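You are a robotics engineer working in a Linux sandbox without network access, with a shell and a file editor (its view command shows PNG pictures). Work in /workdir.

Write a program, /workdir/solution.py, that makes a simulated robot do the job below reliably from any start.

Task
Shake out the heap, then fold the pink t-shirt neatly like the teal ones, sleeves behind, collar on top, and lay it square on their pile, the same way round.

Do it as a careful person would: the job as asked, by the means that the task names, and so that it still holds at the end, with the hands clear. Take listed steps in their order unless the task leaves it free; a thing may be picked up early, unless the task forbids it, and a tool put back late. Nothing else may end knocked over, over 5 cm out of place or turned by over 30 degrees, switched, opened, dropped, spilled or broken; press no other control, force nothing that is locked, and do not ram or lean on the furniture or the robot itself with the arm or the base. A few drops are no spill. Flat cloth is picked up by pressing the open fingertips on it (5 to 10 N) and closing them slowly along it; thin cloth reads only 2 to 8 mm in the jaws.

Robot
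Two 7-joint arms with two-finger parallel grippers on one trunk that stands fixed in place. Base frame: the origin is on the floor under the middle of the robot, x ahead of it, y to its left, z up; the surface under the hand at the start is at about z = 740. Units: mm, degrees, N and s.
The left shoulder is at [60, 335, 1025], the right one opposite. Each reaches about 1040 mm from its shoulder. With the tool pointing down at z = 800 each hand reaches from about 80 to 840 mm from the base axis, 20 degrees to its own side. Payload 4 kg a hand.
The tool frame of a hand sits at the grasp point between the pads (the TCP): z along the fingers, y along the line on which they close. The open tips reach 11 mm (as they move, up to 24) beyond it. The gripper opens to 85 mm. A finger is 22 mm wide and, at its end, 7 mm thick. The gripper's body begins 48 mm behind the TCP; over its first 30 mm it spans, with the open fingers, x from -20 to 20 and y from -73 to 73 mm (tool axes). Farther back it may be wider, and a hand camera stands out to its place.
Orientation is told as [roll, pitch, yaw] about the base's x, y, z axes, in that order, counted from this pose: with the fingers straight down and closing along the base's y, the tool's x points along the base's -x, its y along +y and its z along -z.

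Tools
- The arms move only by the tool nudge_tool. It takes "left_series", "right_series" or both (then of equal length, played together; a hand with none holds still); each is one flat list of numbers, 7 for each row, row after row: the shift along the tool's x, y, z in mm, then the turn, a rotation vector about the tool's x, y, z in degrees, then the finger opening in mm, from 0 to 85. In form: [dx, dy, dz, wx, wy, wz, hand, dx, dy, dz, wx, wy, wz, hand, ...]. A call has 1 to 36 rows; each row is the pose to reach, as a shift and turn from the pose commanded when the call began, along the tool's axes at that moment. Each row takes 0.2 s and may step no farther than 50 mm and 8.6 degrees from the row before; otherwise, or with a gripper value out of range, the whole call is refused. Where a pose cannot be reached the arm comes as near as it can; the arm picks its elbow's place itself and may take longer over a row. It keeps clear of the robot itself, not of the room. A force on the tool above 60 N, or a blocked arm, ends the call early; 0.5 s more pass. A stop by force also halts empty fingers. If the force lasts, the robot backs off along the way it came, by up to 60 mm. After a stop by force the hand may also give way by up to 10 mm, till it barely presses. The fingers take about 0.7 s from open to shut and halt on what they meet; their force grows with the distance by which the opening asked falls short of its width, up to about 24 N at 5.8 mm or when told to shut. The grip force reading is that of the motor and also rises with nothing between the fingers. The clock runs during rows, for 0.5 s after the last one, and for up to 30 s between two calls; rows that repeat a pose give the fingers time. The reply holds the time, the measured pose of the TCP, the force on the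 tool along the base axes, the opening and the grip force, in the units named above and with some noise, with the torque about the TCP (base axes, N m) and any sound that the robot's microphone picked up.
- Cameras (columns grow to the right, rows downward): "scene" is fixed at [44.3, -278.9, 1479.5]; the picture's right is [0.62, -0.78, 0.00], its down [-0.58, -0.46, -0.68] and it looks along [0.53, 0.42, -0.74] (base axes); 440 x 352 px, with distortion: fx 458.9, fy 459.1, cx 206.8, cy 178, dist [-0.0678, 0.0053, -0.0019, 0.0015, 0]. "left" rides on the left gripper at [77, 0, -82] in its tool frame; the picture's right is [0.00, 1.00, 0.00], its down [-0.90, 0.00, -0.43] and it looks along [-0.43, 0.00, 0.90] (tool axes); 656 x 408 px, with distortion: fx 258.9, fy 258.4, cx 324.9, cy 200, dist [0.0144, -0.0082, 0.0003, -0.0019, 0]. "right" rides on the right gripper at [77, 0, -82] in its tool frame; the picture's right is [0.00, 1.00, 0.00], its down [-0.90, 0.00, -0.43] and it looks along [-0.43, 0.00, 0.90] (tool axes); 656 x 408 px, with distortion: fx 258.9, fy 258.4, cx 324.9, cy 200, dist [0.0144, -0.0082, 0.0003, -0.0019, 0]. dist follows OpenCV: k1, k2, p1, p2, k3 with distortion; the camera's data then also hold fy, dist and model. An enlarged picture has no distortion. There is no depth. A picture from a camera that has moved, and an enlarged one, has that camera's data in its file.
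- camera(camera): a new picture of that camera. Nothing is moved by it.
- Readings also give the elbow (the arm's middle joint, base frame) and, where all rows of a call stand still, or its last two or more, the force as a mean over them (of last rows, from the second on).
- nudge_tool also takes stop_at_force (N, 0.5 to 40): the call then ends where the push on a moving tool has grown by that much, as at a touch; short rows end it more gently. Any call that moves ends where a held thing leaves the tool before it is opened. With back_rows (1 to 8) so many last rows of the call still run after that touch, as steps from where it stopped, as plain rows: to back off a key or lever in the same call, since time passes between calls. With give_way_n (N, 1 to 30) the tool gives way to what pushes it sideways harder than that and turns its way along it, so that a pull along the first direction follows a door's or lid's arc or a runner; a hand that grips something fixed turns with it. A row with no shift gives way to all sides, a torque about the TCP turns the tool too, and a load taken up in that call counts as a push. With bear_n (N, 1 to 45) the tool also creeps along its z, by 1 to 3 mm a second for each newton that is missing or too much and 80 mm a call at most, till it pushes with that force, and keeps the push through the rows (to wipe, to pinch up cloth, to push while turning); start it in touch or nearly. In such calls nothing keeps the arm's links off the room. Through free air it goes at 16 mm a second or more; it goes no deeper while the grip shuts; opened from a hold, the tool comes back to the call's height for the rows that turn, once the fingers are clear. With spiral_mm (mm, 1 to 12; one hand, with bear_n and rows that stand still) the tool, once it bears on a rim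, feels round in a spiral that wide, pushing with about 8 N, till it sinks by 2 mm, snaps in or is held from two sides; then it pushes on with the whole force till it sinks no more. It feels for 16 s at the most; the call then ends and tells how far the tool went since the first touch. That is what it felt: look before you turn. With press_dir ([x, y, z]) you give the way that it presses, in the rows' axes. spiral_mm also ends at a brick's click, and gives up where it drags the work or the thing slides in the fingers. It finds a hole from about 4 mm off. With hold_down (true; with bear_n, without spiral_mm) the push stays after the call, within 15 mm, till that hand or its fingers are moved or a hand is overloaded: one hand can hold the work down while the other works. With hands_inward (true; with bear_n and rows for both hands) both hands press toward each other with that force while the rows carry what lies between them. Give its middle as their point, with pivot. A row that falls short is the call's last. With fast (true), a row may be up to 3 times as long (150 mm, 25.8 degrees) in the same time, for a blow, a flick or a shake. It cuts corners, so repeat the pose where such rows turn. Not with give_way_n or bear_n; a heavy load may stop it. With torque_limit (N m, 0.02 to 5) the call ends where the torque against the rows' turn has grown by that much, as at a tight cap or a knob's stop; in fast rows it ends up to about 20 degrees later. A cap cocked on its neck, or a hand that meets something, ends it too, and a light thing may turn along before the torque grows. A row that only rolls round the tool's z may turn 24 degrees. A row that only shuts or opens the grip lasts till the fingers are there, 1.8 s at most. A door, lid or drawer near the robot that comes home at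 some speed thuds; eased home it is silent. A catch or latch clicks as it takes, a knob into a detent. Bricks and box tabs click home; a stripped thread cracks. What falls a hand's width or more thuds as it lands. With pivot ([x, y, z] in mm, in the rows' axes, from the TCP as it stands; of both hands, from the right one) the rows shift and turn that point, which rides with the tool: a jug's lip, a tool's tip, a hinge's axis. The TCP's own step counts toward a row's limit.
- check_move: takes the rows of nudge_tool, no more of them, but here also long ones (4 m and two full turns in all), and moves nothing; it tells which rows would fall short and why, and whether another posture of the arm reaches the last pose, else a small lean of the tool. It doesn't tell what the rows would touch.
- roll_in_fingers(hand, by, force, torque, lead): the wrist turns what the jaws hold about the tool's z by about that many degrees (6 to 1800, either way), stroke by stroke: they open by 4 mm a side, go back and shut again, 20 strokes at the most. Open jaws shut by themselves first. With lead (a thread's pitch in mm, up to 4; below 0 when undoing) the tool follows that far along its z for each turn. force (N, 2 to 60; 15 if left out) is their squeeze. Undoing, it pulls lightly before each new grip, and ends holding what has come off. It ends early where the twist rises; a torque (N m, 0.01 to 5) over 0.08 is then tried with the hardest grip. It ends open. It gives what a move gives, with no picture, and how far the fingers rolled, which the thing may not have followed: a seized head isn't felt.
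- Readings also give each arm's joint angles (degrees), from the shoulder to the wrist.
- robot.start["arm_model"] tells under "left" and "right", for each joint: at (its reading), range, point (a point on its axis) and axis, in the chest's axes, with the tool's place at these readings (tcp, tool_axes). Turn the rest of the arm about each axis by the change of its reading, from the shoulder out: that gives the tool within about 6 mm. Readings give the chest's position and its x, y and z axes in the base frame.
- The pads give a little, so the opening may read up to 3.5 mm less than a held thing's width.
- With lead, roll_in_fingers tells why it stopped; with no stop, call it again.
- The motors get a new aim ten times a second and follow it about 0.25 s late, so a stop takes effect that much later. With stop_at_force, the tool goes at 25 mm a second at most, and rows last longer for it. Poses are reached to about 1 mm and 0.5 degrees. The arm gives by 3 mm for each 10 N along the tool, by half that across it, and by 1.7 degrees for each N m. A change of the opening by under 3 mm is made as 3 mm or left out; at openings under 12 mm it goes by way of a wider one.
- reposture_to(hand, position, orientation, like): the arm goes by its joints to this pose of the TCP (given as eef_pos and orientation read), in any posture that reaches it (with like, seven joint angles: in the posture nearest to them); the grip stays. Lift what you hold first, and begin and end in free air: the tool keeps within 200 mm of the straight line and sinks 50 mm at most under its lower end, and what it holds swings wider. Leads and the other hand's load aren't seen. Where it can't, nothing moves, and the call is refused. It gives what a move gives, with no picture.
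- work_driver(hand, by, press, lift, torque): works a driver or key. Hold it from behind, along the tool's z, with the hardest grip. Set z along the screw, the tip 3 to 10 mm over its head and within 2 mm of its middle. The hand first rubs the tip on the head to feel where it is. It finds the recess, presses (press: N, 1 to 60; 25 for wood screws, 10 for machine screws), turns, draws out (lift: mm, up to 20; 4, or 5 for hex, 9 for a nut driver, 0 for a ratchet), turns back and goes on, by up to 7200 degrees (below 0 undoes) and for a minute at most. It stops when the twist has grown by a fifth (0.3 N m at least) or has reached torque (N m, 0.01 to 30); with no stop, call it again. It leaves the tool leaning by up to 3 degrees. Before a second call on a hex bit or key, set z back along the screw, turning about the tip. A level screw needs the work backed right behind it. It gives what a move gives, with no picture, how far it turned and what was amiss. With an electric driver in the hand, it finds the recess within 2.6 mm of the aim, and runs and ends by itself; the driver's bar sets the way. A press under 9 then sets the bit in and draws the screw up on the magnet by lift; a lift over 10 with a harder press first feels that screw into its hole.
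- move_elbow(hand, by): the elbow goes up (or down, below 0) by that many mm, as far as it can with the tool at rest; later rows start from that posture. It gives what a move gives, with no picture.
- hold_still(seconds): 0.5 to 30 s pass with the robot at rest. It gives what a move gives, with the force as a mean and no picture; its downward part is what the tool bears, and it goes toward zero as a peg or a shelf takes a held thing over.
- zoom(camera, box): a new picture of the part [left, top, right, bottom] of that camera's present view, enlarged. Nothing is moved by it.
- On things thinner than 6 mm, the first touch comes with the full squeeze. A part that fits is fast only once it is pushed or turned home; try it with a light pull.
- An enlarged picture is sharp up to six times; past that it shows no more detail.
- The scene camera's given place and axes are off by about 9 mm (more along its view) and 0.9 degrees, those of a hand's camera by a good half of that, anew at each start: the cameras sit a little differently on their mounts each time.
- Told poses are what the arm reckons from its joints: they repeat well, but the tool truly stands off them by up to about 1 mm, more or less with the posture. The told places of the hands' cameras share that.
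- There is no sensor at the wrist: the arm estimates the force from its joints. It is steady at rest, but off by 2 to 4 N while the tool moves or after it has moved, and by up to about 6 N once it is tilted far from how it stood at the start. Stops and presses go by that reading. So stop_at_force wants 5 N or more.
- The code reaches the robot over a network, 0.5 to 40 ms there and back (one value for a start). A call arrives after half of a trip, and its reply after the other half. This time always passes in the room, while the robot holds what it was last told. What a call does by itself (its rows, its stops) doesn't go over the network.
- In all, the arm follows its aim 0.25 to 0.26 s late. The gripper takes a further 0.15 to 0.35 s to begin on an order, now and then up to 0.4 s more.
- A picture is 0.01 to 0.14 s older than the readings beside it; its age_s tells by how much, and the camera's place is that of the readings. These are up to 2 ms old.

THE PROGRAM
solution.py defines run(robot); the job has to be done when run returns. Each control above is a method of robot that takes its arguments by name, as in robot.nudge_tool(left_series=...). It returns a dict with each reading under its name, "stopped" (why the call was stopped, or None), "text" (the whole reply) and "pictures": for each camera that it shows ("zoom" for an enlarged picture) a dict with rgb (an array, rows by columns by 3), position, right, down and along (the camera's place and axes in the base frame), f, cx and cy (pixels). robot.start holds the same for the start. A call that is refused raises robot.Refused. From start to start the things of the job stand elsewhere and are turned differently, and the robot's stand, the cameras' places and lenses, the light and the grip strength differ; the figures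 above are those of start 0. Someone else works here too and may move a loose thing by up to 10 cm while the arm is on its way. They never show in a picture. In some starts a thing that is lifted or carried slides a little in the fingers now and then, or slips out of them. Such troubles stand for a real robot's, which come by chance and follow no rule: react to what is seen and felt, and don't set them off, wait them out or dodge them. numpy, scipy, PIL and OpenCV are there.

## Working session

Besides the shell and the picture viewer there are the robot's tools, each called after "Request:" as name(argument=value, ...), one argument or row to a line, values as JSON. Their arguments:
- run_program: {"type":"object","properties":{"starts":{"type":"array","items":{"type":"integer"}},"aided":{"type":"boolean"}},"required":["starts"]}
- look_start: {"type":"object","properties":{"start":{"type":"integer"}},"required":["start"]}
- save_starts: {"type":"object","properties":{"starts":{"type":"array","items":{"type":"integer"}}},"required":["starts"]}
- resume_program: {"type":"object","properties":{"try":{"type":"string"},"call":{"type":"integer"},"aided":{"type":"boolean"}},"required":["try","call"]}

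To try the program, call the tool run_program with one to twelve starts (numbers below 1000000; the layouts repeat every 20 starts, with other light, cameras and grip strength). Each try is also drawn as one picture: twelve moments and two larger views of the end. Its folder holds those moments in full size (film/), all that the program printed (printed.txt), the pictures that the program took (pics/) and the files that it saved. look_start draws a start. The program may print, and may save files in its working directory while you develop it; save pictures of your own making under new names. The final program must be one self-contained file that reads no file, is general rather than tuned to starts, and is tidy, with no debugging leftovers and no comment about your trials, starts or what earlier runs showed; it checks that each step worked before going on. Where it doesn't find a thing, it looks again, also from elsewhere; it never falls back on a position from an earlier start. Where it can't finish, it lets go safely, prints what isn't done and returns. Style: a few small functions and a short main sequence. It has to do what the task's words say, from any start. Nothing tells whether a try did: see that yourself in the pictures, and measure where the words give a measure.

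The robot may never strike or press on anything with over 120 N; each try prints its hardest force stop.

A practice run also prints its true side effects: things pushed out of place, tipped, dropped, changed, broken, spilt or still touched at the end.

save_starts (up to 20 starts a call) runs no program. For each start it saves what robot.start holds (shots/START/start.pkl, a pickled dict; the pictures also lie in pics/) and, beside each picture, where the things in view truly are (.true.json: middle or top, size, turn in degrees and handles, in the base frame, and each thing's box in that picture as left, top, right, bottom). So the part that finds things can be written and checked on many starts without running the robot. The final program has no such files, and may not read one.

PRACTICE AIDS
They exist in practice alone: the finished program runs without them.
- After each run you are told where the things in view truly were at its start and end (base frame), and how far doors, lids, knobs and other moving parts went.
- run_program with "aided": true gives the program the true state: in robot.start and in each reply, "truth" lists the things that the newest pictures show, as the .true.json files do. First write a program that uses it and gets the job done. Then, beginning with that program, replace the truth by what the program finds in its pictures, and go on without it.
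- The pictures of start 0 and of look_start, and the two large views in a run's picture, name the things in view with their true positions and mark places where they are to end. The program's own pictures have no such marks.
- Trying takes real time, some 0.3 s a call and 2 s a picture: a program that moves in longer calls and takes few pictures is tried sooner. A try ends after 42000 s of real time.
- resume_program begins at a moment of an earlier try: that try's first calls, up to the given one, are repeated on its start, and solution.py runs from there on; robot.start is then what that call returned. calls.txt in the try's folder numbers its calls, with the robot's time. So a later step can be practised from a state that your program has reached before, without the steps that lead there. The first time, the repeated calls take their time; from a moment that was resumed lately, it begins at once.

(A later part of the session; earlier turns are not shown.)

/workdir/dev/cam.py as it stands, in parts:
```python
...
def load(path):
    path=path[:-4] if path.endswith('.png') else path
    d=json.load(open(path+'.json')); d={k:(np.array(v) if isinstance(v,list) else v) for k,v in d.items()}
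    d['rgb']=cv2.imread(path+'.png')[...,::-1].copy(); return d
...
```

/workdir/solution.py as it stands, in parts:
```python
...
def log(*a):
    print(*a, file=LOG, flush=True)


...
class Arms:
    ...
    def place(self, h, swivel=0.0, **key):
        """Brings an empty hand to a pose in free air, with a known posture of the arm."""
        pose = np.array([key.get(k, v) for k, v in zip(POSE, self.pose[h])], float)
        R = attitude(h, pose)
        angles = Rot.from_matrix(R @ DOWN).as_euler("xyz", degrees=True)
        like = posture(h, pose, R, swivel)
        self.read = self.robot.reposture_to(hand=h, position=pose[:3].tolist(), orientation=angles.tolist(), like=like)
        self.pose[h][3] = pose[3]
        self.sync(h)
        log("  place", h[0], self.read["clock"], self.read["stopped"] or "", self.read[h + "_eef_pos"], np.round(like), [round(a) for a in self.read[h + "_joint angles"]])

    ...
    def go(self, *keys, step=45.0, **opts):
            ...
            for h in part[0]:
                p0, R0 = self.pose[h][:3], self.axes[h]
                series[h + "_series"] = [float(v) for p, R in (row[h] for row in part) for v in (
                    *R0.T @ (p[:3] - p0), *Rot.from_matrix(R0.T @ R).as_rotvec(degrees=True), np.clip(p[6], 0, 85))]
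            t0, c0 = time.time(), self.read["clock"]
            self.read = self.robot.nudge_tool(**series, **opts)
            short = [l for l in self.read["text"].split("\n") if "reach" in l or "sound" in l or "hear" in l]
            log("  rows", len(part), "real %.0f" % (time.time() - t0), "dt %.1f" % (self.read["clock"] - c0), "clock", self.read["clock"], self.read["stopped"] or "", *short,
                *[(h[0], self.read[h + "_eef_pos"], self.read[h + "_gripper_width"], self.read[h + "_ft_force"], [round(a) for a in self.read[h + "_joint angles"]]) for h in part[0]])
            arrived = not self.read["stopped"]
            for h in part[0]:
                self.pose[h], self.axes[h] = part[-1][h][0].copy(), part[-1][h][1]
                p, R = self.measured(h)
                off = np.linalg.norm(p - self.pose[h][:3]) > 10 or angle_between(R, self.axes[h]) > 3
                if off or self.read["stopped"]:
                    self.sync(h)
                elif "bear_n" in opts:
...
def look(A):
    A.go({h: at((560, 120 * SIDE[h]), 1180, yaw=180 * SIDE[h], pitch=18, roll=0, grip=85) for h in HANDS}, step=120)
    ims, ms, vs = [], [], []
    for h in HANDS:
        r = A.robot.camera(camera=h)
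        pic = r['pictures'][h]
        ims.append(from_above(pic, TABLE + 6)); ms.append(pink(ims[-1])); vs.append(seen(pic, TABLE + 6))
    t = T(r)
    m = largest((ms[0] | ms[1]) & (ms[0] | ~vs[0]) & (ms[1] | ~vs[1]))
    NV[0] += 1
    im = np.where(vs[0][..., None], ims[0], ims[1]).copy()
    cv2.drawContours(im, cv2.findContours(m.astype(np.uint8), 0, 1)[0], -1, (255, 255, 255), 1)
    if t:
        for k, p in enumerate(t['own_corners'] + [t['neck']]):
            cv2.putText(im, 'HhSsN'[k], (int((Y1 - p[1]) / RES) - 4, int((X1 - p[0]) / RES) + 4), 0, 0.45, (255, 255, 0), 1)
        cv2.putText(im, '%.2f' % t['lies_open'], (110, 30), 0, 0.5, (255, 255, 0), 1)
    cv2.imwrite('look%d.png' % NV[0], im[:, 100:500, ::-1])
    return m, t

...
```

View /workdir/view/a.png

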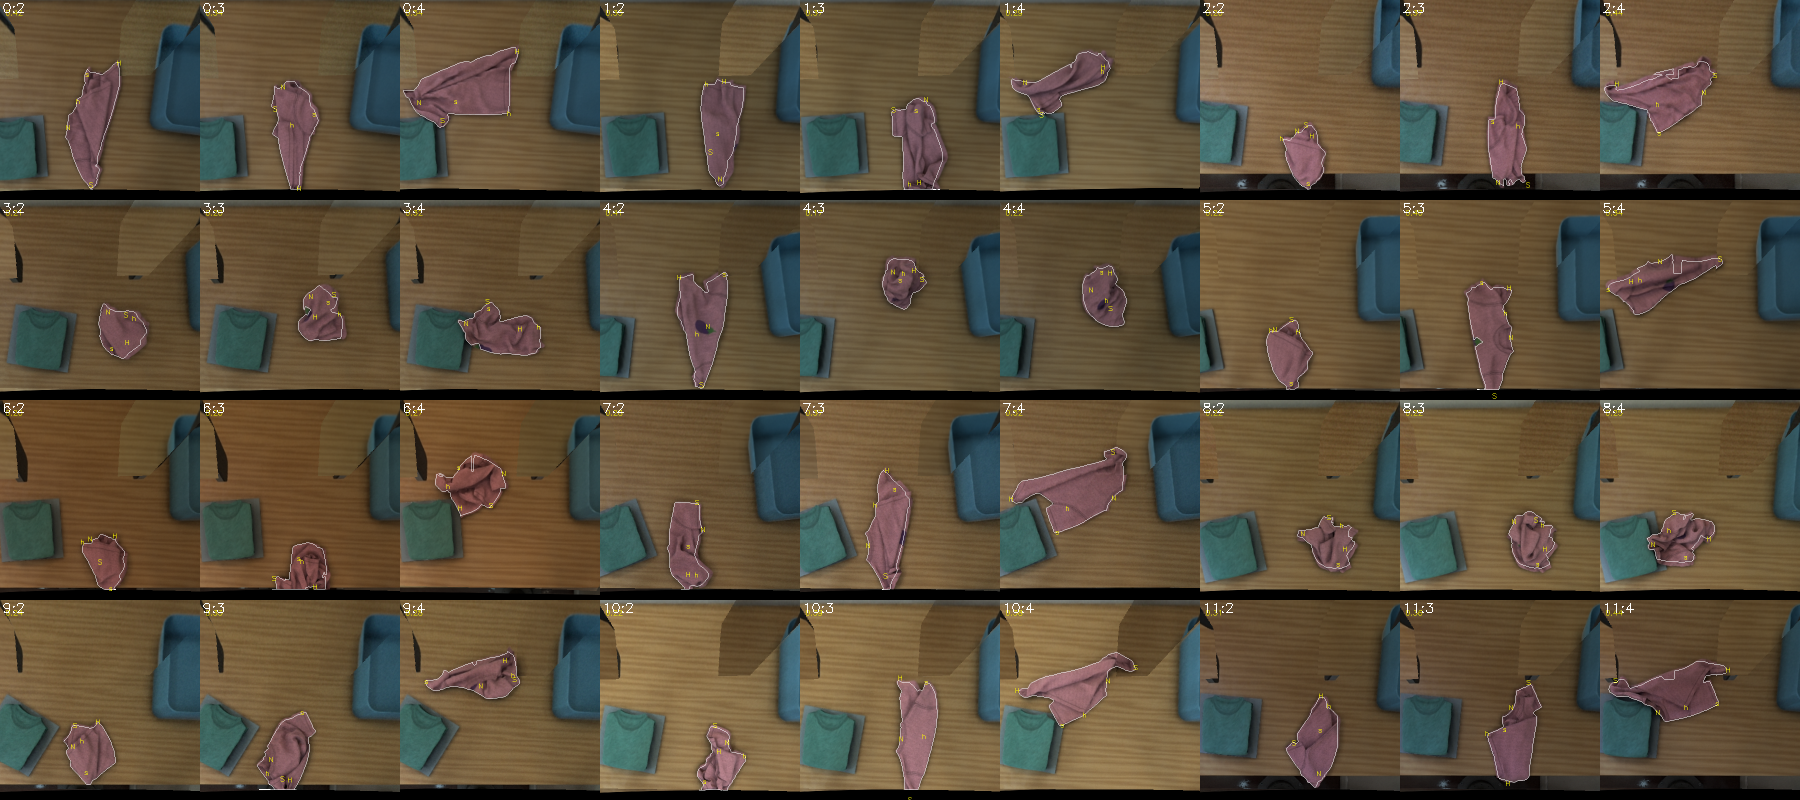

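```bash
cd /workdir; df -h . | tail -1; mkdir -p src; cat > src/a_arms.py <<'E'
"""Shakes out the pink t-shirt, folds it like the teal ones and lays it on their pile."""
import itertools

import cv2
import numpy as np
from numpy.linalg import norm
from scipy import ndimage
from scipy.spatial.transform import Rotation as Rot

HANDS = ("left", "right")
SIDE = {"left": 1, "right": -1}
OTHER = {"left": "right", "right": "left"}
POSE = ("x", "y", "z", "yaw", "pitch", "roll", "grip")
DOWN = np.diag([-1.0, 1.0, -1.0])
UPPER_ARM, FOREARM, WRIST = 421.0, 314.0, 310.0
TABLE = 740.0


class Setback(Exception):
    """A step did not go as planned."""


# ---------------------------------------------------------------- geometry

def unit(v):
    return np.asarray(v, float) / max(norm(v), 1e-9)


def heading(v):
    return np.degrees(np.arctan2(v[1], v[0]))


def towards(angle):
    return np.stack([np.cos(np.radians(angle)), np.sin(np.radians(angle))], -1)


def left_of(v):
    return v[..., ::-1] * [-1, 1]


def wrapped(angle):
    return (angle + 180) % 360 - 180


def at(p, z, **more):
    return dict(x=p[0], y=p[1], z=z, **more)


def rot(yaw=0.0, pitch=0.0, roll=0.0):
    return Rot.from_euler("xyz", [roll, pitch, yaw], degrees=True).as_matrix() @ DOWN


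def angle_between(a, b):
    return np.degrees(np.arccos(np.clip((np.trace(a.T @ b) - 1) / 2, -1, 1)))


# ---------------------------------------------------------------- arms

def from_shoulder(hand, p):
    return np.asarray(p[:3], float) - [60, 335 * SIDE[hand], 1025]


def in_reach(d, axes):
    w = d - WRIST * axes[:, 2]
    n = norm(w)
    elbow = np.arccos(np.clip((n * n + FOREARM ** 2 - UPPER_ARM ** 2) / (2 * n * FOREARM), -1, 1))
    return n < 708 and np.degrees(np.arccos(w @ axes[:, 2] / n) - elbow) < 98


def attitude(hand, pose):
    """The tool's axes for a pose, tipped away from the shoulder as far as reach demands."""
    d, axes = from_shoulder(hand, pose), rot(*pose[3:6])
    if in_reach(d, axes):
        return axes
    hinge, low, high = unit([d[1], -d[0], 0]), 0.0, 80.0
    for _ in range(9):
        mid = (low + high) / 2
        low, high = (low, mid) if in_reach(d, Rot.from_rotvec(hinge * mid, degrees=True).as_matrix() @ axes) else (mid, high)
    return Rot.from_rotvec(hinge * high, degrees=True).as_matrix() @ axes


def ball_joint(rotation):
    a, b, c = rotation.as_euler("ZYZ", degrees=True).tolist()
    return (a, b, c) if abs(a) < 100 else (wrapped(a + 180), -b, wrapped(c + 180))


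def elbow_up(hand, position, axes):
    """Joint angles that reach a pose with the elbow straight above the line from shoulder to wrist."""
    mirror = np.diag([1.0, SIDE[hand], 1.0])
    axes = mirror @ axes @ mirror
    w = mirror @ from_shoulder(hand, position) - WRIST * axes[:, 2]
    n = np.clip(norm(w), 250, 725)
    rise = np.arccos((n * n + UPPER_ARM ** 2 - FOREARM ** 2) / (2 * n * UPPER_ARM))
    bend = np.arccos((n * n - UPPER_ARM ** 2 - FOREARM ** 2) / (2 * FOREARM * UPPER_ARM))
    swing, slope = np.arctan2(w[1], w[0]), np.arccos(unit(w)[2]) - rise
    wrist = Rot.from_euler("ZY", [swing, slope + bend]).inv() * Rot.from_matrix(axes @ np.diag([-1, -1, 1]))
    return [*np.degrees([-swing, slope, 0, bend]).tolist(), *ball_joint(wrist)]


class Arms:
    """Moves the hands through absolute poses, each made of the parts named in POSE."""

    def __init__(self, robot):
        self.robot, self.read = robot, robot.start
        self.pose, self.axes = {}, {}
        for h in HANDS:
            width = self.read[h + "_gripper_width"]
            self.pose[h] = np.array([0, 0, 0, 160 * SIDE[h], 0, 0, 0.0 if width < 15 else min(85.0, width)])
            self.sync(h)

    def measured(self, h):
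        return np.array(self.read[h + "_eef_pos"], float), rot(*self.read[h + "_orientation"][::-1])

    def sync(self, h):
        roll, pitch, yaw = self.read[h + "_orientation"]
        self.pose[h][:3], self.axes[h] = self.measured(h)
        self.pose[h][3:6] = self.pose[h][3] + wrapped(yaw - self.pose[h][3]), pitch, roll

    def holds(self, h):
        return self.pose[h][6] == 0 and self.read[h + "_gripper_width"] > 1.0

    def place(self, h, **key):
        """Brings an empty hand to a pose in free air, with its elbow up."""
        pose = np.array([key.get(k, v) for k, v in zip(POSE, self.pose[h])], float)
        axes = attitude(h, pose)
        angles = Rot.from_matrix(axes @ DOWN).as_euler("xyz", degrees=True)
        try:
            self.read = self.robot.reposture_to(hand=h, position=pose[:3].tolist(), orientation=angles.tolist(),
                                                like=elbow_up(h, pose, axes))
        except self.robot.Refused as why:
            raise Setback(why)
        self.pose[h][3] = pose[3]
        self.sync(h)
        if norm(self.pose[h][:3] - pose[:3]) > 15:
            raise Setback(self.read["stopped"] or "the hand did not arrive")
        if self.pose[h][3] - pose[3] and angle_between(axes, rot(*pose[3:6])) > 1:
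            self.pose[h][3:6] = pose[3:6]

    def route(self, keys, step):
        hands = [h for h in HANDS if any(h in key for key in keys)]
        rows = [{h: (self.pose[h], self.axes[h]) for h in hands}]
        for key in keys:
            first = {h: rows[-1][h][0] for h in hands}
            last = {h: np.array([key.get(h, {}).get(k, v) for k, v in zip(POSE, first[h])], float) for h in hands}
            fewest = int(np.ceil(max(1, *[norm((last[h] - first[h])[:3]) / step for h in hands])))
            for n in range(fewest, fewest + 60):
                part = [{h: first[h] + (last[h] - first[h]) * (i + 1) / n for h in hands} for i in range(n)]
                part = [{h: (p, attitude(h, p)) for h, p in row.items()} for row in part]
                turns = [angle_between(a[h][1], b[h][1]) for a, b in zip(rows[-1:] + part, part) for h in hands]
                if max(turns) < (24 if step > 50 else 8.4):
                    break
            rows += part
        return rows[1:]

    def series(self, h, rows):
        origin, axes = self.pose[h][:3], self.axes[h]
        return [float(v) for p, r in (row[h] for row in rows) for v in (
            *axes.T @ (p[:3] - origin), *Rot.from_matrix(axes.T @ r).as_rotvec(degrees=True), np.clip(p[6], 0, 85))]

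    def go(self, *keys, step=45.0, **options):
        """Runs through keys ({hand: {part of POSE: value}}); a step over 50 mm a row makes a fast move."""
        rows = self.route(keys, step)
        for part in (rows[i:i + 36] for i in range(0, len(rows), 36)):
            try:
                self.read = self.robot.nudge_tool(**{h + "_series": self.series(h, part) for h in part[0]},
                                                  **options, **({"fast": True} if step > 50 else {}))
            except self.robot.Refused as why:
                raise Setback(why)
            trouble = self.read["stopped"]
            for h, (pose, axes) in part[-1].items():
                self.pose[h], self.axes[h] = pose.copy(), axes
                position, true_axes = self.measured(h)
                if norm(position - pose[:3]) > 20 or angle_between(true_axes, axes) > 5:
                    trouble = trouble or "the %s hand did not arrive" % h
            if trouble:
                for h in part[0]:
                    self.sync(h)
                if "stop_at_force" in options:
                    return
                raise Setback(trouble)
E
sed -i 's/        if self.pose\[h\]\[3\] - pose\[3\] and angle_between(axes, rot(\*pose\[3:6\])) > 1:/        self.pose[h], self.axes[h] = np.append(pose[:6], self.pose[h][6]), axes/; /^            self.pose\[h\]\[3:6\] = pose\[3:6\]$/d' src/a_arms.py
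grep -n "commanded" runs/010_start4/log.txt | head -2 | cut -c1-330; sed -n '/def place/,/def route/p' src/a_arms.py | tail -9
```

```text
/dev/vda        252G  1.8G   80G   3% /
        except self.robot.Refused as why:
            raise Setback(why)
        self.pose[h][3] = pose[3]
        self.sync(h)
        if norm(self.pose[h][:3] - pose[:3]) > 15:
            raise Setback(self.read["stopped"] or "the hand did not arrive")
        self.pose[h], self.axes[h] = np.append(pose[:6], self.pose[h][6]), axes

    def route(self, keys, step):
```

```bash
cd /workdir; python3 - <<'E'
s=open('src/a_arms.py').read()
i=s.index('            trouble = self.read["stopped"]')
s=s[:i]+'''            trouble = self.read["stopped"]
            for h, (pose, axes) in part[-1].items():
                self.pose[h], self.axes[h] = pose.copy(), axes
                position, true_axes = self.measured(h)
                if norm(position - pose[:3]) > 15 or angle_between(true_axes, axes) > 5:
                    trouble = trouble or "the %s hand did not arrive" % h
            if trouble or "out of reach" in self.read["text"]:
                for h in part[0]:
                    self.sync(h)
            if trouble and "stop_at_force" in options:
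                return
            if trouble:
                raise Setback(trouble)
'''
s=s.replace('''        self.robot, self.read = robot, robot.start
''','''        self.robot, self.read = robot, robot.start
''')
s+='''

def park(arms, hands=HANDS):
    """Takes empty hands to their own sides, the nearer one first, since the other arm may pass over it."""
    middle = (arms.pose["left"][1] + arms.pose["right"][1]) / 2
    hands = sorted(hands, key=lambda h: arms.pose[h][0])
    for h in hands:
        x, y, z = arms.pose[h][:3]
        if z < 1000:
            y = SIDE[h] * max(SIDE[h] * y, min(SIDE[h] * middle + 190, 280))
            arms.go({h: dict(z=max(z, 900))}, {h: at((x, y), 960)}, step=120)
    for h in hands:
        spot = at((470, 430 if h == "left" else -290), 1040, yaw=180 * SIDE[h], pitch=0, roll=0)
        if norm(arms.pose[h][:6] - list(spot.values())) > 1:
            arms.place(h, **spot)
'''
open('src/a_arms.py','w').write(s)
E
cat > src/b_see.py <<'E'


# ---------------------------------------------------------------- seeing

CORNER = np.array([980.0, 680.0])
GRID = np.stack(np.meshgrid(np.arange(CORNER[0], 150, -1), np.arange(CORNER[1], -600, -1), indexing="ij"), -1).astype(np.float32)
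OVERVIEW = np.array([560.0, 0.0])


def project(pic, xy, z):
    d = np.concatenate([xy, np.full_like(xy[..., :1], z)], -1) - np.float32(pic["position"])
    x, y, depth = (d @ np.float32(pic[k]) for k in ("right", "down", "along"))
    x, y = x / np.maximum(depth, 1), y / np.maximum(depth, 1)
    k1, k2, p1, p2, _ = pic.get("dist", np.zeros(5))
    r = np.minimum(x * x + y * y, 3)
    s = 1 + k1 * r + k2 * r * r
    u = pic["f"] * (x * s + 2 * p1 * x * y + p2 * (r + 2 * x * x)) + pic["cx"]
    v = pic.get("fy", pic["f"]) * (y * s + p1 * (r + 2 * y * y) + 2 * p2 * x * y) + pic["cy"]
    return np.float32(u), np.float32(v)


def from_above(pic, z):
    """The picture laid on the level z, at 1 mm a pixel, with GRID as its places."""
    return cv2.remap(pic["rgb"], *project(pic, GRID, z), cv2.INTER_LINEAR)


def sample(image, xy):
    xy = np.asarray(xy)
    values = ndimage.map_coordinates(image, (CORNER - xy.reshape(-1, 2)).T, order=1, mode="nearest", output=np.float32)
    return values.reshape(xy.shape[:-1])


def window(image, centre, half):
    i, j = np.round(CORNER - centre).astype(int)
    return image[max(i - half, 0):i + half + 1, max(j - half, 0):j + half + 1]


def blurred(image, sigma):
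    return cv2.GaussianBlur(image.astype(np.float32), (0, 0), sigma)


def opened(mask, size):
    disc = cv2.getStructuringElement(cv2.MORPH_ELLIPSE, (size, size))
    return cv2.morphologyEx(mask.astype(np.uint8), cv2.MORPH_OPEN, disc) > 0


def largest(mask):
    n, labels, stats, _ = cv2.connectedComponentsWithStats(mask.astype(np.uint8))
    return labels == 1 + np.argmax(stats[1:, 4]) if n > 1 else mask


def depth_in(mask):
    """For each place, how far it lies inside the mask; below zero outside."""
    inside, outside = (cv2.distanceTransform(m.astype(np.uint8), cv2.DIST_L2, 5) for m in (mask, ~mask))
    return np.minimum(inside, 999) - np.minimum(outside, 999)


def outline_of(mask):
    contour = max(cv2.findContours(mask.astype(np.uint8), cv2.RETR_EXTERNAL, cv2.CHAIN_APPROX_NONE)[0], key=len)
    return CORNER - contour[:, 0, ::-1]


def colours(rgb, wood_tone=None):
    """Masks of the colours that matter, judged against the tone of the table's wood, and that tone."""
    c = np.log(blurred(rgb, 1.2) + 3)
    tone = np.stack([c[..., 0] - c[..., 1], c[..., 2] - c[..., 1], c[..., 1]], -1)
    if wood_tone is None:
        wood_tone = np.median(tone[(tone[..., 0] > 0.1) & (tone[..., 1] < -0.15) & (rgb.max(-1) > 40)], 0)
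    red, blue, light = np.moveaxis(tone - wood_tone, -1, 0)
    return dict(wood=(abs(red) < 0.17) & (abs(blue + 0.04) < 0.23) & (light > -1.1),
                pink=(red > -0.03) & (blue > 0.22) & (light > -1.6),
                purple=(red > -0.2) & (blue > 0.72) & (light > -2.2),
                green=(red < -0.3) & (blue < 0.2) & (light > -1.5),
                teal=(red < -0.52) & (abs(blue - 0.33) < 0.15) & (light > -0.6)), wood_tone


def displacement(first, second, centre, half, reach, z):
    """How much farther the second picture sees the things round `centre` than the first does."""
    a, b = (cv2.cvtColor(from_above(p, z), cv2.COLOR_RGB2GRAY) for p in (first, second))
    match = cv2.matchTemplate(window(b, centre, half + reach), window(a, centre, half), cv2.TM_CCOEFF_NORMED)
    return reach - np.array(np.unravel_index(match.argmax(), match.shape))


def image_plane(pic):
    return np.array([pic["right"], pic["down"]]).T


class Cloth:
    """The pink shirt as seen from above."""

    def __init__(self, rgb, mask, motif):
        self.mask, self.motif = mask, motif
        self.area, self.centre = mask.sum(), GRID[mask].mean(0, dtype=float)
        self.light = np.log(rgb.mean(-1, dtype=np.float32) + 3)
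        self.depth = depth_in(mask)
        self.outline = outline_of(mask)


class Eye:
    """The left hand's camera, and what it has learnt about the free room on the table."""

    def __init__(self, arms):
        self.arms, self.error = arms, np.zeros(2)
        self.taken = np.zeros(GRID.shape[:2], bool)
        self.room = self.table = None

    def hover(self, spot, yaw=180):
        park(self.arms, HANDS if self.arms.pose["left"][2] < 1000 else ["right"])
        camera = np.clip(spot - [80, 0], [360, -160], [560, 480])
        self.arms.place("left", **at(camera + 41 * towards(yaw), 1245, yaw=yaw, pitch=22, roll=0))
        self.arms.go({"left": dict(grip=85)})

    def picture(self, box=None):
        robot = self.arms.robot
        pic = robot.zoom(camera="left", box=box)["pictures"]["zoom"] if box else robot.camera(camera="left")["pictures"]["left"]
        return {**pic, "position": pic["position"] + image_plane(pic) @ self.error}

    def calibrate(self):
        """Finds the shift of the camera on its mount that makes two views, a quarter turn apart, agree."""
        views = []
        for yaw in (90, 180):
            self.hover(OVERVIEW - [40, 0], yaw)
            views.append(self.picture([160, 20, 490, 300]))
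        seen = displacement(*views, np.array(views[0]["position"][:2]), 130, 28, TABLE)
        if abs(seen).max() < 28:
            self.error = np.linalg.solve((image_plane(views[0]) - image_plane(views[1]))[:2], seen)

    def survey(self, spot, z):
        """A wide picture, its colours and the wood's tone; it also renews the map of free room."""
        self.hover(spot)
        wide = self.picture()
        rgb = from_above(wide, z)
        masks, tone = colours(rgb)
        wood = opened(masks["wood"], 9)
        hull = cv2.convexHull(cv2.findNonZero(opened(wood, 41).astype(np.uint8)))
        self.table = cv2.fillConvexPoly(np.zeros(wood.shape, np.uint8), hull, 1) > 0
        shirt = self.shirt_in(masks)
        hidden = (depth_in(shirt) > -10) | (rgb.max(-1) == 0)
        self.taken = np.where(hidden, self.taken, opened(~wood, 15))
        away_from_sides = cv2.erode(self.table.astype(np.uint8), np.ones((1, 121))) > 0
        self.room = depth_in(~self.taken & (away_from_sides | (rgb.max(-1) == 0)))
        return wide, masks, tone

    def shirt_in(self, masks):
        pink = largest(opened((masks["pink"] | masks["purple"]) & self.table, 5))
        leaf = opened(masks["green"], 5) & (depth_in(pink) > -15)
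        return ndimage.binary_fill_holes(pink | leaf)

    def closer(self, wide, tone, mask, z):
        """An enlarged view from above of what the mask covers, and its colours."""
        u, v = project(wide, outline_of(mask), z)
        box = np.clip([u.min() - 14, v.min() - 14, u.max() + 14, v.max() + 14], 0, [655, 407] * 2)
        rgb = from_above(self.picture([int(b) for b in box]), z)
        return rgb, colours(rgb, tone)[0]

    def shirt(self, spot=OVERVIEW, z=TABLE + 5):
        """Finds the pink shirt, from above the given spot first and from elsewhere if need be."""
        spots = [spot, OVERVIEW, OVERVIEW + [-120, 330], OVERVIEW + [-120, -160], OVERVIEW + [80, 200]]
        for attempt in range(8):
            wide, masks, tone = self.survey(spots[0], z)
            mask = self.shirt_in(masks)
            if mask.sum() < 9000:
                spots = spots[1:] or [OVERVIEW]
                continue
            centre = GRID[mask].mean(0, dtype=float)
            if norm(centre - spots[0]) > 170 and attempt < 7:
                spots.insert(0, centre)
                continue
            rgb, masks = self.closer(wide, tone, mask, z)
            mask = self.shirt_in(masks)
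            return Cloth(rgb, mask, opened(masks["purple"], 7) & mask)
        raise Setback("the pink shirt is not in sight")
E
cat > src/d_hands.py <<'E'


# ---------------------------------------------------------------- taking hold and letting go

def finger_length(opening):
    return np.interp(opening, (0, 30, 50, 70, 85), (23.7, 23.3, 20.9, 16, 11))


def crowding(room, place, axes, opening):
    """How far the parts of a hand that stands on the table would reach into the table or into things on it."""
    parts = np.array([(x, side * (opening / 2 + y), z) for side in (-1, 1) for x, y, z in (
        (0, 9, 22), (12, 26, -8), (-12, 26, -8), (20, 32, -45), (-20, 32, -45), (102, 0, -62))]) @ axes.T
    parts += [*place, TABLE] - axes[:, 2] * finger_length(opening)
    inside = np.maximum(6 - sample(room, parts[:, :2]), 0)
    return inside[parts[:, 2] < TABLE + 88].sum() + 20 * np.maximum(TABLE + 35 - parts[5::6, 2], 0).sum()


def level_grip(eye, hand, inner, outward, opening):
    """Yaw and pitch that close the jaws along `outward` with both tips level, as nearly as reach and room allow."""
    best, least = (heading(from_shoulder(hand, [*inner, 0])) + 180 * SIDE[hand], 0), np.inf
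    for swing, pitch, flip in itertools.product(range(-90, 91, 10), range(-42, 43, 6), (0, 180)):
        yaw = SIDE[hand] * ((SIDE[hand] * (heading(outward) + swing + 90 + flip)) % 360)
        cost = abs(swing) + abs(pitch) / 2 + max(abs(abs(yaw) - 175) - 90, 0) * 2
        if cost < least and 50 < abs(yaw) < 290:
            axes, middle = rot(yaw, pitch), inner + towards(heading(outward) + swing) * opening / 2
            if in_reach(from_shoulder(hand, [*middle, TABLE]) * 1.008 - 24 * axes[:, 2], axes):
                cost += 3 * crowding(eye.room, middle, axes, opening)
                if cost < least:
                    best, least = (yaw, pitch), cost
    return best


def scoop_path(inner, outward, yaw, pitch, opening, level, thickness):
    """Poses in which one finger rests on the cloth at `inner` while the other sweeps the edge up against it."""
    side = np.sign(rot(yaw)[:2, 1] @ outward)
    roll = -side * np.degrees(np.arcsin(thickness / opening))
    axes = rot(yaw, pitch, roll)
    grips = opening * np.array([1, 1, 0.8, 0.6, 0.4, 0.2, 0, 0, 0])
    path = []
    for i, (lagging, grip) in enumerate(zip(grips, grips[1:])):
        resting, sweeping = (axes @ [0, k * side * lagging / 2, finger_length(lagging)] for k in (-1, 1))
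        z = level - 1.5 - sweeping[2] + 10 * abs(np.sin(np.radians(pitch))) + 0.6 * thickness * (1 - lagging / opening) ** 2
        path.append(at(inner - resting[:2], z, yaw=yaw + 0.7 * (i % 2), pitch=pitch, roll=roll, grip=grip))
    return path


def scoop(arms, eye, grips, opening=46, thickness=0.0, level=TABLE):
    """Takes hold of the cloth; grips is {hand: (place of the inner finger, outward direction[, yaw, pitch])}."""
    paths = {h: scoop_path(inner, outward, *(given or level_grip(eye, h, inner, outward, opening)), opening, level, thickness)
             for h, (inner, outward, *given) in grips.items()}
    park(arms, [h for h in HANDS if len(grips) == 2 or h not in grips])
    for h in sorted(paths, key=lambda h: -paths[h][0]["x"]):
        arms.place(h, **{**paths[h][0], "z": 930})
    arms.go({h: {**path[0], "z": level + 105} for h, path in paths.items()}, step=120)
    for h, path in paths.items():
        if level == TABLE and sample(eye.room, grips[h][0]) < 0:
            arms.go({h: path[0]}, stop_at_force=7)
            paths[h] = [{**key, "z": key["z"] + arms.pose[h][2] - path[0]["z"]} for key in path]
    arms.go({h: {**path[0], "z": path[0]["z"] + 15} for h, path in paths.items()},
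            *[dict(zip(paths, keys)) for keys in zip(*paths.values())])
    if not all(arms.holds(h) for h in grips):
        raise Setback("the jaws closed on nothing")


def let_go(arms, hands, ahead, opening=24):
    """Opens the hands and wipes them off forward, so that the edge they held falls flat."""
    start = {h: arms.pose[h].copy() for h in hands}
    arms.go(*[{h: at(start[h][:2] + s * ahead, start[h][2] + z, grip=opening) for h in hands}
              for s, z in ((1, 1), (2, 2), (4, 4), (20, 12), (34, 45), (34, 90))])


def span(arms):
    """Middle, turn and length of the line from the right hand to the left."""
    left, right = (arms.pose[h][:2] for h in HANDS)
    return (left + right) / 2, wrapped(heading(left - right) - 90), norm(left - right)


def abreast(arms, middle, z, turn, width, **more):
    """Both hands side by side, facing along `turn`; they turn with the line between them."""
    change = turn - span(arms)[1]
    return {h: at(middle + SIDE[h] * left_of(towards(turn)) * width / 2, z,
                  yaw=SIDE[h] * np.clip(SIDE[h] * (arms.pose[h][3] + change), 35, 290), **more) for h in HANDS}


def roomiest(eye, shape, xs, ys, turns, liking):
    """Origin and turn at which the points of shape (ahead, left, room wanted) lack the least room."""
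    x, y, turn = (v.reshape(-1, 1) for v in np.meshgrid(xs, ys, turns))
    ahead, left, wanted = np.transpose(shape)
    origin, d = np.stack([x, y], -1), towards(turn)
    lack = np.maximum(wanted - sample(eye.room, origin + ahead[:, None] * d + left[:, None] * left_of(d)), 0)
    best = np.argmin((lack ** 2).sum(1) + liking(x, y, turn)[:, 0])
    return origin[best, 0].astype(float), float(turn[best, 0])


def mirrored(points):
    return [(ahead, side * left, *rest) for ahead, left, *rest in points for side in (-1, 1)]


# ---------------------------------------------------------------- shaking out

def hang_and_trail(arms, eye, hand):
    """Shakes the shirt from one hand and draws it out on the table, its lowest corner farthest."""
    strip = [(0, 0, 70)] + mirrored([(s, 70, 25) for s in range(100, 560, 70)])
    end, turn = roomiest(eye, strip, range(320, 420, 20), range(-300, 60, 20), range(0, 50, 5),
                         lambda x, y, t: (x - 320) * 3 + (t - 30) ** 2 / 2 + abs(y + 180))
    d, top = towards(turn), np.array([560, end[1] + 140])
    arms.go({hand: dict(z=900)}, {hand: at(top, 1320, yaw=180 * SIDE[hand], pitch=0, roll=0)},
            *[{hand: at(top - s * d, 1320 - s)} for s in (70, 0, 70, 0)], {hand: at(end + 540 * d, 1295)}, step=120)
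    arms.go({hand: at(end + 290 * d, 1080)}, {hand: at(end + 50 * d, 810)}, {hand: at(end, 776)}, step=100)
    let_go(arms, [hand], -d)
    return [end], end + 250 * d


def shake_between_hands(arms, middle, height):
    """Lifts the shirt with both hands, pulls it taut between them and shakes it; gives the hands' distance."""
    start, turn, width = span(arms)
    arms.go(abreast(arms, start, 880, turn, width * 0.97), abreast(arms, (start + middle) / 2, 1060, turn / 2, width * 0.95),
            abreast(arms, middle, height, 0, width * 0.95, pitch=0, roll=0), step=100)
    arms.go(abreast(arms, middle, height, 0, 540), stop_at_force=5)
    if not all(arms.holds(h) for h in HANDS):
        raise Setback("the shirt slipped from a hand")
    width = span(arms)[2] - 14
    arms.go(*[abreast(arms, middle + [s, 0], height - s, 0, width) for s in (0, 45, -20, 45, -20, 0)], step=140)
    return width


def spread_out(arms, eye):
    """Shakes the shirt from two hands and lays it toward the robot, its free corners farthest."""
    width = shake_between_hands(arms, np.array([520, -40]), 1200)
    shape = mirrored([(0, width / 2, 55)] + [(s, min(width / 2 + 30, 185), 25) for s in (110, 220, 330)])
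    end, turn = roomiest(eye, shape, range(330, 440, 20), range(-200, 100, 15), range(-15, 31, 5),
                         lambda x, y, t: (x - 330) * 3 + t ** 2 / 2 + abs(y + 40))
    d = towards(turn)
    arms.go(abreast(arms, end + 400 * d, 1190, turn, width), step=100)
    arms.go(*[abreast(arms, end + s * d, z, turn, width) for s, z in ((220, 1040), (50, 820), (0, 776))], step=110)
    let_go(arms, HANDS, -d)
    return [end + SIDE[h] * left_of(d) * width / 2 for h in HANDS], end + 170 * d


def lay_by_hem(arms, eye, sideways):
    """Shakes the shirt from its hem and lays it flat: collar toward the robot, or sideways to change hands."""
    width = shake_between_hands(arms, np.array([480, -30]), 1210)
    shape = mirrored([(0, 157, 75), (-110, 157, 45), (-230, 160, 15), (-260, 195, 15), (-345, 235, 32), (-395, 125, 30), (-420, 50, 30)])
    if sideways:
        hem, turn = roomiest(eye, shape, range(500, 600, 20), range(-200, 260, 15), range(80, 101, 5),
                             lambda x, y, t: abs(x - 520) + (t - 90) ** 2 * 4 + abs(y - 150))
    else:
        hem, turn = roomiest(eye, shape, range(720, 770, 10), range(-160, 140, 10), range(-18, 25, 3),
                             lambda x, y, t: (x - 735) ** 2 / 3 + t ** 2 + y ** 2 / 40)
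    d = towards(turn)
    end = hem - 28 * d
    path = LAYS[VARIANT[0]]
    arms.go(abreast(arms, end - path[0][0] * d, path[0][1], turn, width), step=100)
    arms.go(*[abreast(arms, end - s * d, z, turn, width) for s, z in path[1:-1]], abreast(arms, end, 774, turn, width - 8), step=path[-1])
    let_go(arms, HANDS, d)
    return [end + SIDE[h] * left_of(d) * width / 2 for h in HANDS], hem - 200 * d


def put_down(arms, eye):
    """After a setback: lays down whatever is still held, and parks the hands."""
    holding = [h for h in HANDS if arms.holds(h)]
    if len(holding) == 1 and arms.pose[holding[0]][2] > 900:
        park(arms, [OTHER[holding[0]]])
        return hang_and_trail(arms, eye, holding[0])
    if holding:
        arms.go({h: dict(z=min(arms.pose[h][2], 860)) for h in holding})
    let_go(arms, HANDS, np.zeros(2), 40)
    park(arms)
    return [], OVERVIEW
E
cat > src/c_shape.py <<'E'


# ---------------------------------------------------------------- reading the shirt's shape

def tips_of(cloth):
    """The corners of the outline, as (place, outward direction, bluntness)."""
    cover = blurred(cloth.mask, 16)
    blunt = sample(cover, cloth.outline)
    corners = (blunt == ndimage.minimum_filter1d(blunt, 51, mode="wrap")) & (blunt < 0.45)
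    tips = []
    for p, b in zip(cloth.outline[corners], blunt[corners]):
        around = GRID[cloth.mask & (norm(GRID - p, axis=-1) < 40)]
        tips.append((p, unit(p - around.mean(0)), b))
    return tips


def choose_tips(cloth, last):
    """The one or two corners to take next, given where the hands last let go of the shirt."""
    tips = tips_of(cloth)

    def best(score):
        return max(tips, key=lambda t: score(t[0]) - 200 * t[2])

    if not last:
        return [best(lambda p: norm(p - cloth.centre))]
    held = [best(lambda p: -norm(p - q)) for q in last]
    if len(last) == 1:
        far = best(lambda p: norm(p - last[0]))
        return [far, held[0]] if norm(far[0] - held[0][0]) > 440 else [far]
    across = unit(left_of(last[0] - last[1]))
    deep = best(lambda p: abs((p - last[0]) @ across))
    mate = min(held, key=lambda t: norm(t[0] - deep[0]) + 1000 * (norm(t[0] - deep[0]) < 230))
    return [deep, mate] if norm(mate[0] - deep[0]) >= 230 and abs((deep[0] - last[0]) @ across) > 150 else [deep]


def grips_for(cloth, tips):
    """Scoop grips for one corner, or for two with the jaws square to the line between them."""
    if len(tips) == 1:
        p, outward, _ = tips[0]
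        return {"right" if p[1] < 250 else "left": (p - 27 * outward, outward)}
    tips = sorted(tips, key=lambda t: -t[0][1])
    across = unit(left_of(tips[0][0] - tips[1][0]))
    across *= np.sign((tips[0][0] - cloth.centre) @ across) or 1
    return {h: (p - 17 * outward - 17 * across, across) for h, (p, outward, _) in zip(HANDS, tips)}
E
cat > src/z_debug.py <<'E'


import time, pickle
LOG = open("log.txt", "w")
def print(*a):
    LOG.write(" ".join(str(np.round(x).astype(int).tolist()) if isinstance(x, np.ndarray) else "%.2f" % x if isinstance(x, (float, np.floating)) else str(x) for x in a) + "\n"); LOG.flush()
ints = lambda v: [int(round(x)) for x in v]


class Spy:
    def __init__(self, robot):
        self.r, self.start, self.Refused, self.clock, self.n = robot, robot.start, robot.Refused, robot.start["clock"], 0
        self.truth, self.pics, self.things = None, {}, {}
        self.note(robot.start)

    def note(self, r):
        for t in r.get("truth", []):
            self.things[t["name"] + (str(int(t["centre"][2] > 770)) if "teal" in t["name"] else "")] = t
            if t["name"].startswith("pink"): self.truth = t

    def __getattr__(self, name):
        def call(**k):
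            t0 = time.time(); self.n += 1
            try:
                r = getattr(self.r, name)(**k)
            except self.Refused as e:
                print("  #%d" % self.n, name, "REFUSED", str(e)[:200]); self.n -= 1; raise
            self.note(r)
            if name in ("camera", "zoom"): self.pics[name] = list(r["pictures"].values())[0]
            hs = [h for h in HANDS if h + "_series" in k or k.get("hand") == h]
            odd = [l[:170] for l in r["text"].split("\n") if "reach" in l or "sound" in l or "hear" in l]
            if hs:
                print("  #%d" % self.n, name[:3], "t%.0f+%.1f" % (r["clock"], r["clock"] - self.clock), "real%.0f" % (time.time() - t0), ("STOP " + r["stopped"][:110]) if r["stopped"] else "", *odd,
                      *["%s%s w%.1f F%s e%d q7=%d" % (h[0], ints(r[h + "_eef_pos"]), r[h + "_gripper_width"], ints(r[h + "_ft_force"]), r[h + "_elbow"][1], r[h + "_joint angles"][6]) for h in hs])
            self.clock = r["clock"]
            return r
        return call


NLOOK = [0]
_shirt = Eye.shirt
def shirt(self, spot=OVERVIEW, z=TABLE + 5):
    c = _shirt(self, spot, z); spy = self.arms.robot; NLOOK[0] += 1; t = spy.truth
    pickle.dump(dict(wide=spy.pics["camera"], zoom=spy.pics["zoom"], error=self.error, truth=t, things=spy.things, z=z), open("look%d.pkl" % NLOOK[0], "wb"))
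    fix = lambda p: {**p, "position": p["position"] + image_plane(p) @ self.error}
    im, zm = from_above(fix(spy.pics["camera"]), z), from_above(fix(spy.pics["zoom"]), z)
    im = np.where(zm.min(-1, keepdims=True) > 12, zm, im)
    im = np.clip(im * (160 / np.median(im[c.mask].max(-1))), 0, 255).astype(np.uint8)
    if t and spy.start.get("truth"):
        for k, p in enumerate(t["own_corners"] + [t["neck"]]):
            cv2.putText(im, "HhSsN"[k], (int(CORNER[1] - p[1]) - 7, int(CORNER[0] - p[0]) + 7), 0, 0.8, (255, 255, 0), 2)
        cv2.putText(im, "%.2f" % t["lies_open"], (400, 160), 0, 1.0, (255, 255, 0), 2)
        print("LOOK", NLOOK[0], "area", c.area // 1000, "motif", c.motif.sum(), "open", t["lies_open"], [ints(p) for p in t["own_corners"] + [t["neck"]]])
    else:
        print("LOOK", NLOOK[0], "area", c.area // 1000, "motif", c.motif.sum())
    SHOWN[:] = [im]; show([])
    return c
Eye.shirt = shirt
SHOWN = []
def show(marks):
    im = SHOWN[0]
    for p, n in marks:
        a, b = (tuple(int(v) for v in (CORNER - q)[::-1]) for q in (p, p + 46 * n))
        cv2.line(im, a, b, (0, 255, 255), 3); cv2.circle(im, a, 5, (0, 255, 255), -1)
    cv2.imwrite("look%d.png" % NLOOK[0], im[100:760, 220:1100, ::-1])
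_scoop = scoop
def scoop(arms, eye, grips, *a, **k):
    if SHOWN: show([g[:2] for g in grips.values()])
    print("SCOOP", *[x for h, g in grips.items() for x in (h, g[0], int(heading(g[1])))])
    return _scoop(arms, eye, grips, *a, **k)
_run = run
def run(robot):
    try:
        _run(Spy(robot))
    except Exception:
        import traceback; print(traceback.format_exc())
E
cat > src/e_main.py <<'E'


LAYS = [[(450, 1175), (300, 1110), (140, 960), (25, 800), 70],
        [(450, 1175), (40, 810), 148],
        [(450, 1175), (300, 1110), (140, 960), (25, 800), 148]]
VARIANT = [0]


def run(robot):
    arms = Arms(robot)
    eye = Eye(arms)
    park(arms, ["right"])
    eye.calibrate()
    last, spot, lays = [], OVERVIEW, 0
    VARIANT[0] = int(robot.truth["centre"][0]) % 3
    for cycle in range(10):
        try:
            cloth = eye.shirt(spot)
            if lays == 2 or cycle == 9:
                break
            t = robot.truth
            H, h, N = (np.array(p[:2]) for p in (*t["own_corners"][:2], t["neck"]))
            if norm(H - h) > 275 and sample(cloth.depth, np.array([H, h, (H + h) / 2])).max() < 22 and t["lies_open"] > 0.5:
                e = unit(H - h); n = left_of(e) * np.sign(left_of(e) @ (H - cloth.centre))
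                sideways = H[1] < h[1] - 70
                left, right = (h, H) if sideways else (H, h)
                e = unit(left - right)
                scoop(arms, eye, {"left": (left - 28 * n - 14 * e, n), "right": (right - 28 * n + 14 * e, n)})
                print("HEM sideways", sideways, "variant", VARIANT)
                last, spot = lay_by_hem(arms, eye, sideways)
                lays += not sideways
                VARIANT[0] = (VARIANT[0] + 1) % 3
                continue
            grips = grips_for(cloth, choose_tips(cloth, last))
            scoop(arms, eye, grips, 42 if len(grips) == 1 else 50)
            last, spot = hang_and_trail(arms, eye, *grips) if len(grips) == 1 else spread_out(arms, eye)
        except Setback as why:
            print("SETBACK", why)
            last, spot = put_down(arms, eye)
E
cat > dev/mk.sh <<'E'
cd /workdir; cat src/[a-z]_*.py > solution.py; python3 -m py_compile solution.py
E
sh dev/mk.sh
cat > dev/off.py <<'E'
import sys,os,pickle,glob,re,json,time
for f in sorted(glob.glob('/workdir/src/[a-y]_*.py')): exec(compile(open(f).read(),f,'exec'))
os.chdir('/workdir')
def runs(n): return sorted(glob.glob(f'/workdir/runs/{n}_*'),key=lambda d:int(re.findall(r'start(\d+)',d)[0]))
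def num(d): return int(re.findall(r'start(\d+)',d)[0])
def px(p): return (int(round(CORNER[1]-p[1])),int(round(CORNER[0]-p[0])))
def sheet(ims,cols,out='/workdir/view/a.png'):
    H=max(i.shape[0] for i in ims);W=max(i.shape[1] for i in ims)
    ims=[np.pad(i,((0,H-i.shape[0]),(0,W-i.shape[1]),(0,0))) for i in ims]
    while len(ims)%cols: ims.append(np.zeros_like(ims[0]))
    cv2.imwrite(out,np.vstack([np.hstack(ims[r:r+cols]) for r in range(0,len(ims),cols)])[...,::-1])
class FakeEye(Eye):
    def __init__(s,wide,zoom,error=np.zeros(2)):
        Eye.__init__(s,None); s.w,s.z,s.error=wide,zoom,error
    def hover(s,*a): pass
    def picture(s,box=None):
        p=s.z if box else s.w; return {**p,'position':p['position']+image_plane(p)@s.error}
E
cat > /tmp/c.py <<'E'
exec(open('/workdir/dev/off.py').read())
ims=[]
shape = mirrored([(0, 157, 75), (-110, 157, 45), (-230, 160, 15), (-260, 195, 15), (-345, 235, 32), (-395, 125, 30), (-420, 50, 30)])
for d in runs('014'):
    a=pickle.load(open(f'{d}/a.pkl','rb')); eye=FakeEye(a['wide'],a['zoom0']); t0=time.time()
    c=eye.shirt(); t1=time.time()
    im=from_above(a['wide'],745); im[eye.room<0]//=3
    g=grips_for(c,choose_tips(c,[]))
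    for h,(p,n) in g.items(): cv2.line(im,px(p),px(p+42*n),(0,255,255),4); lg=level_grip(eye,h,p,n,42)
    r=[]
    for args,col in (((range(720, 770, 10), range(-160, 140, 10), range(-18, 25, 3),lambda x, y, t: (x - 735) ** 2 / 3 + t ** 2 + y ** 2 / 40),(255,255,255)),((range(500, 600, 20), range(-200, 260, 15), range(80, 101, 5),lambda x, y, t: abs(x - 520) + (t - 90) ** 2 * 4 + abs(y - 150)),(255,255,0))):
        o,t=roomiest(eye,shape,*args); dd=towards(t); P=np.array([o+s*dd+l*left_of(dd) for s,l,_ in shape[0::2]+shape[1::2][::-1]])
        cv2.polylines(im,[np.array([px(p) for p in P])],True,col,3); r+=[o,t,np.round(sample(eye.room,P)[[0,4,9,13]])]
    print(num(d),round(t1-t0,1),np.round(lg),*r[:3])
    ims.append(cv2.resize(im[60:,100:],None,fx=.33,fy=.33,interpolation=cv2.INTER_AREA))
sheet(ims,4)
E
python3 /tmp/c.py
```

```text
0 0.6 [-187.    0.] [720.   0.] 6.0 [ 69.  67.  12. 154.]
1 0.5 [-199.    0.] [730. -70.] 9.0 [ 79.  81.  27. 155.]
2 0.5 [-243.    0.] [740. -20.] 3.0 [106. 118.  35. 125.]
3 0.8 [-225.    0.] [730. -60.] 12.0 [ 96.  49.  36. 141.]
5 0.5 [-195.    0.] [730.  10.] 0.0 [ 74. 135.  74. 127.]
7 0.5 [-119.    0.] [720.  30.] 9.0 [ 72. 103.  28. 116.]
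8 0.5 [-227.    0.] [730. -60.] 12.0 [ 89. 103.  33. 145.]
9 0.5 [-162.    0.] [730.  20.] 9.0 [ 74.  86.  35. 150.]
11 0.4 [-170.    0.] [750. -30.] 9.0 [ 81. 125.  30. 115.]
12 0.5 [-133.    0.] [730. -30.] 9.0 [102. 128.  34.  91.]
15 0.5 [-158.    0.] [730. -30.] 6.0 [ 70. 119.  36. 156.]
18 0.5 [-158.    0.] [730. -10.] 6.0 [ 80. 133.  32. 110.]
```

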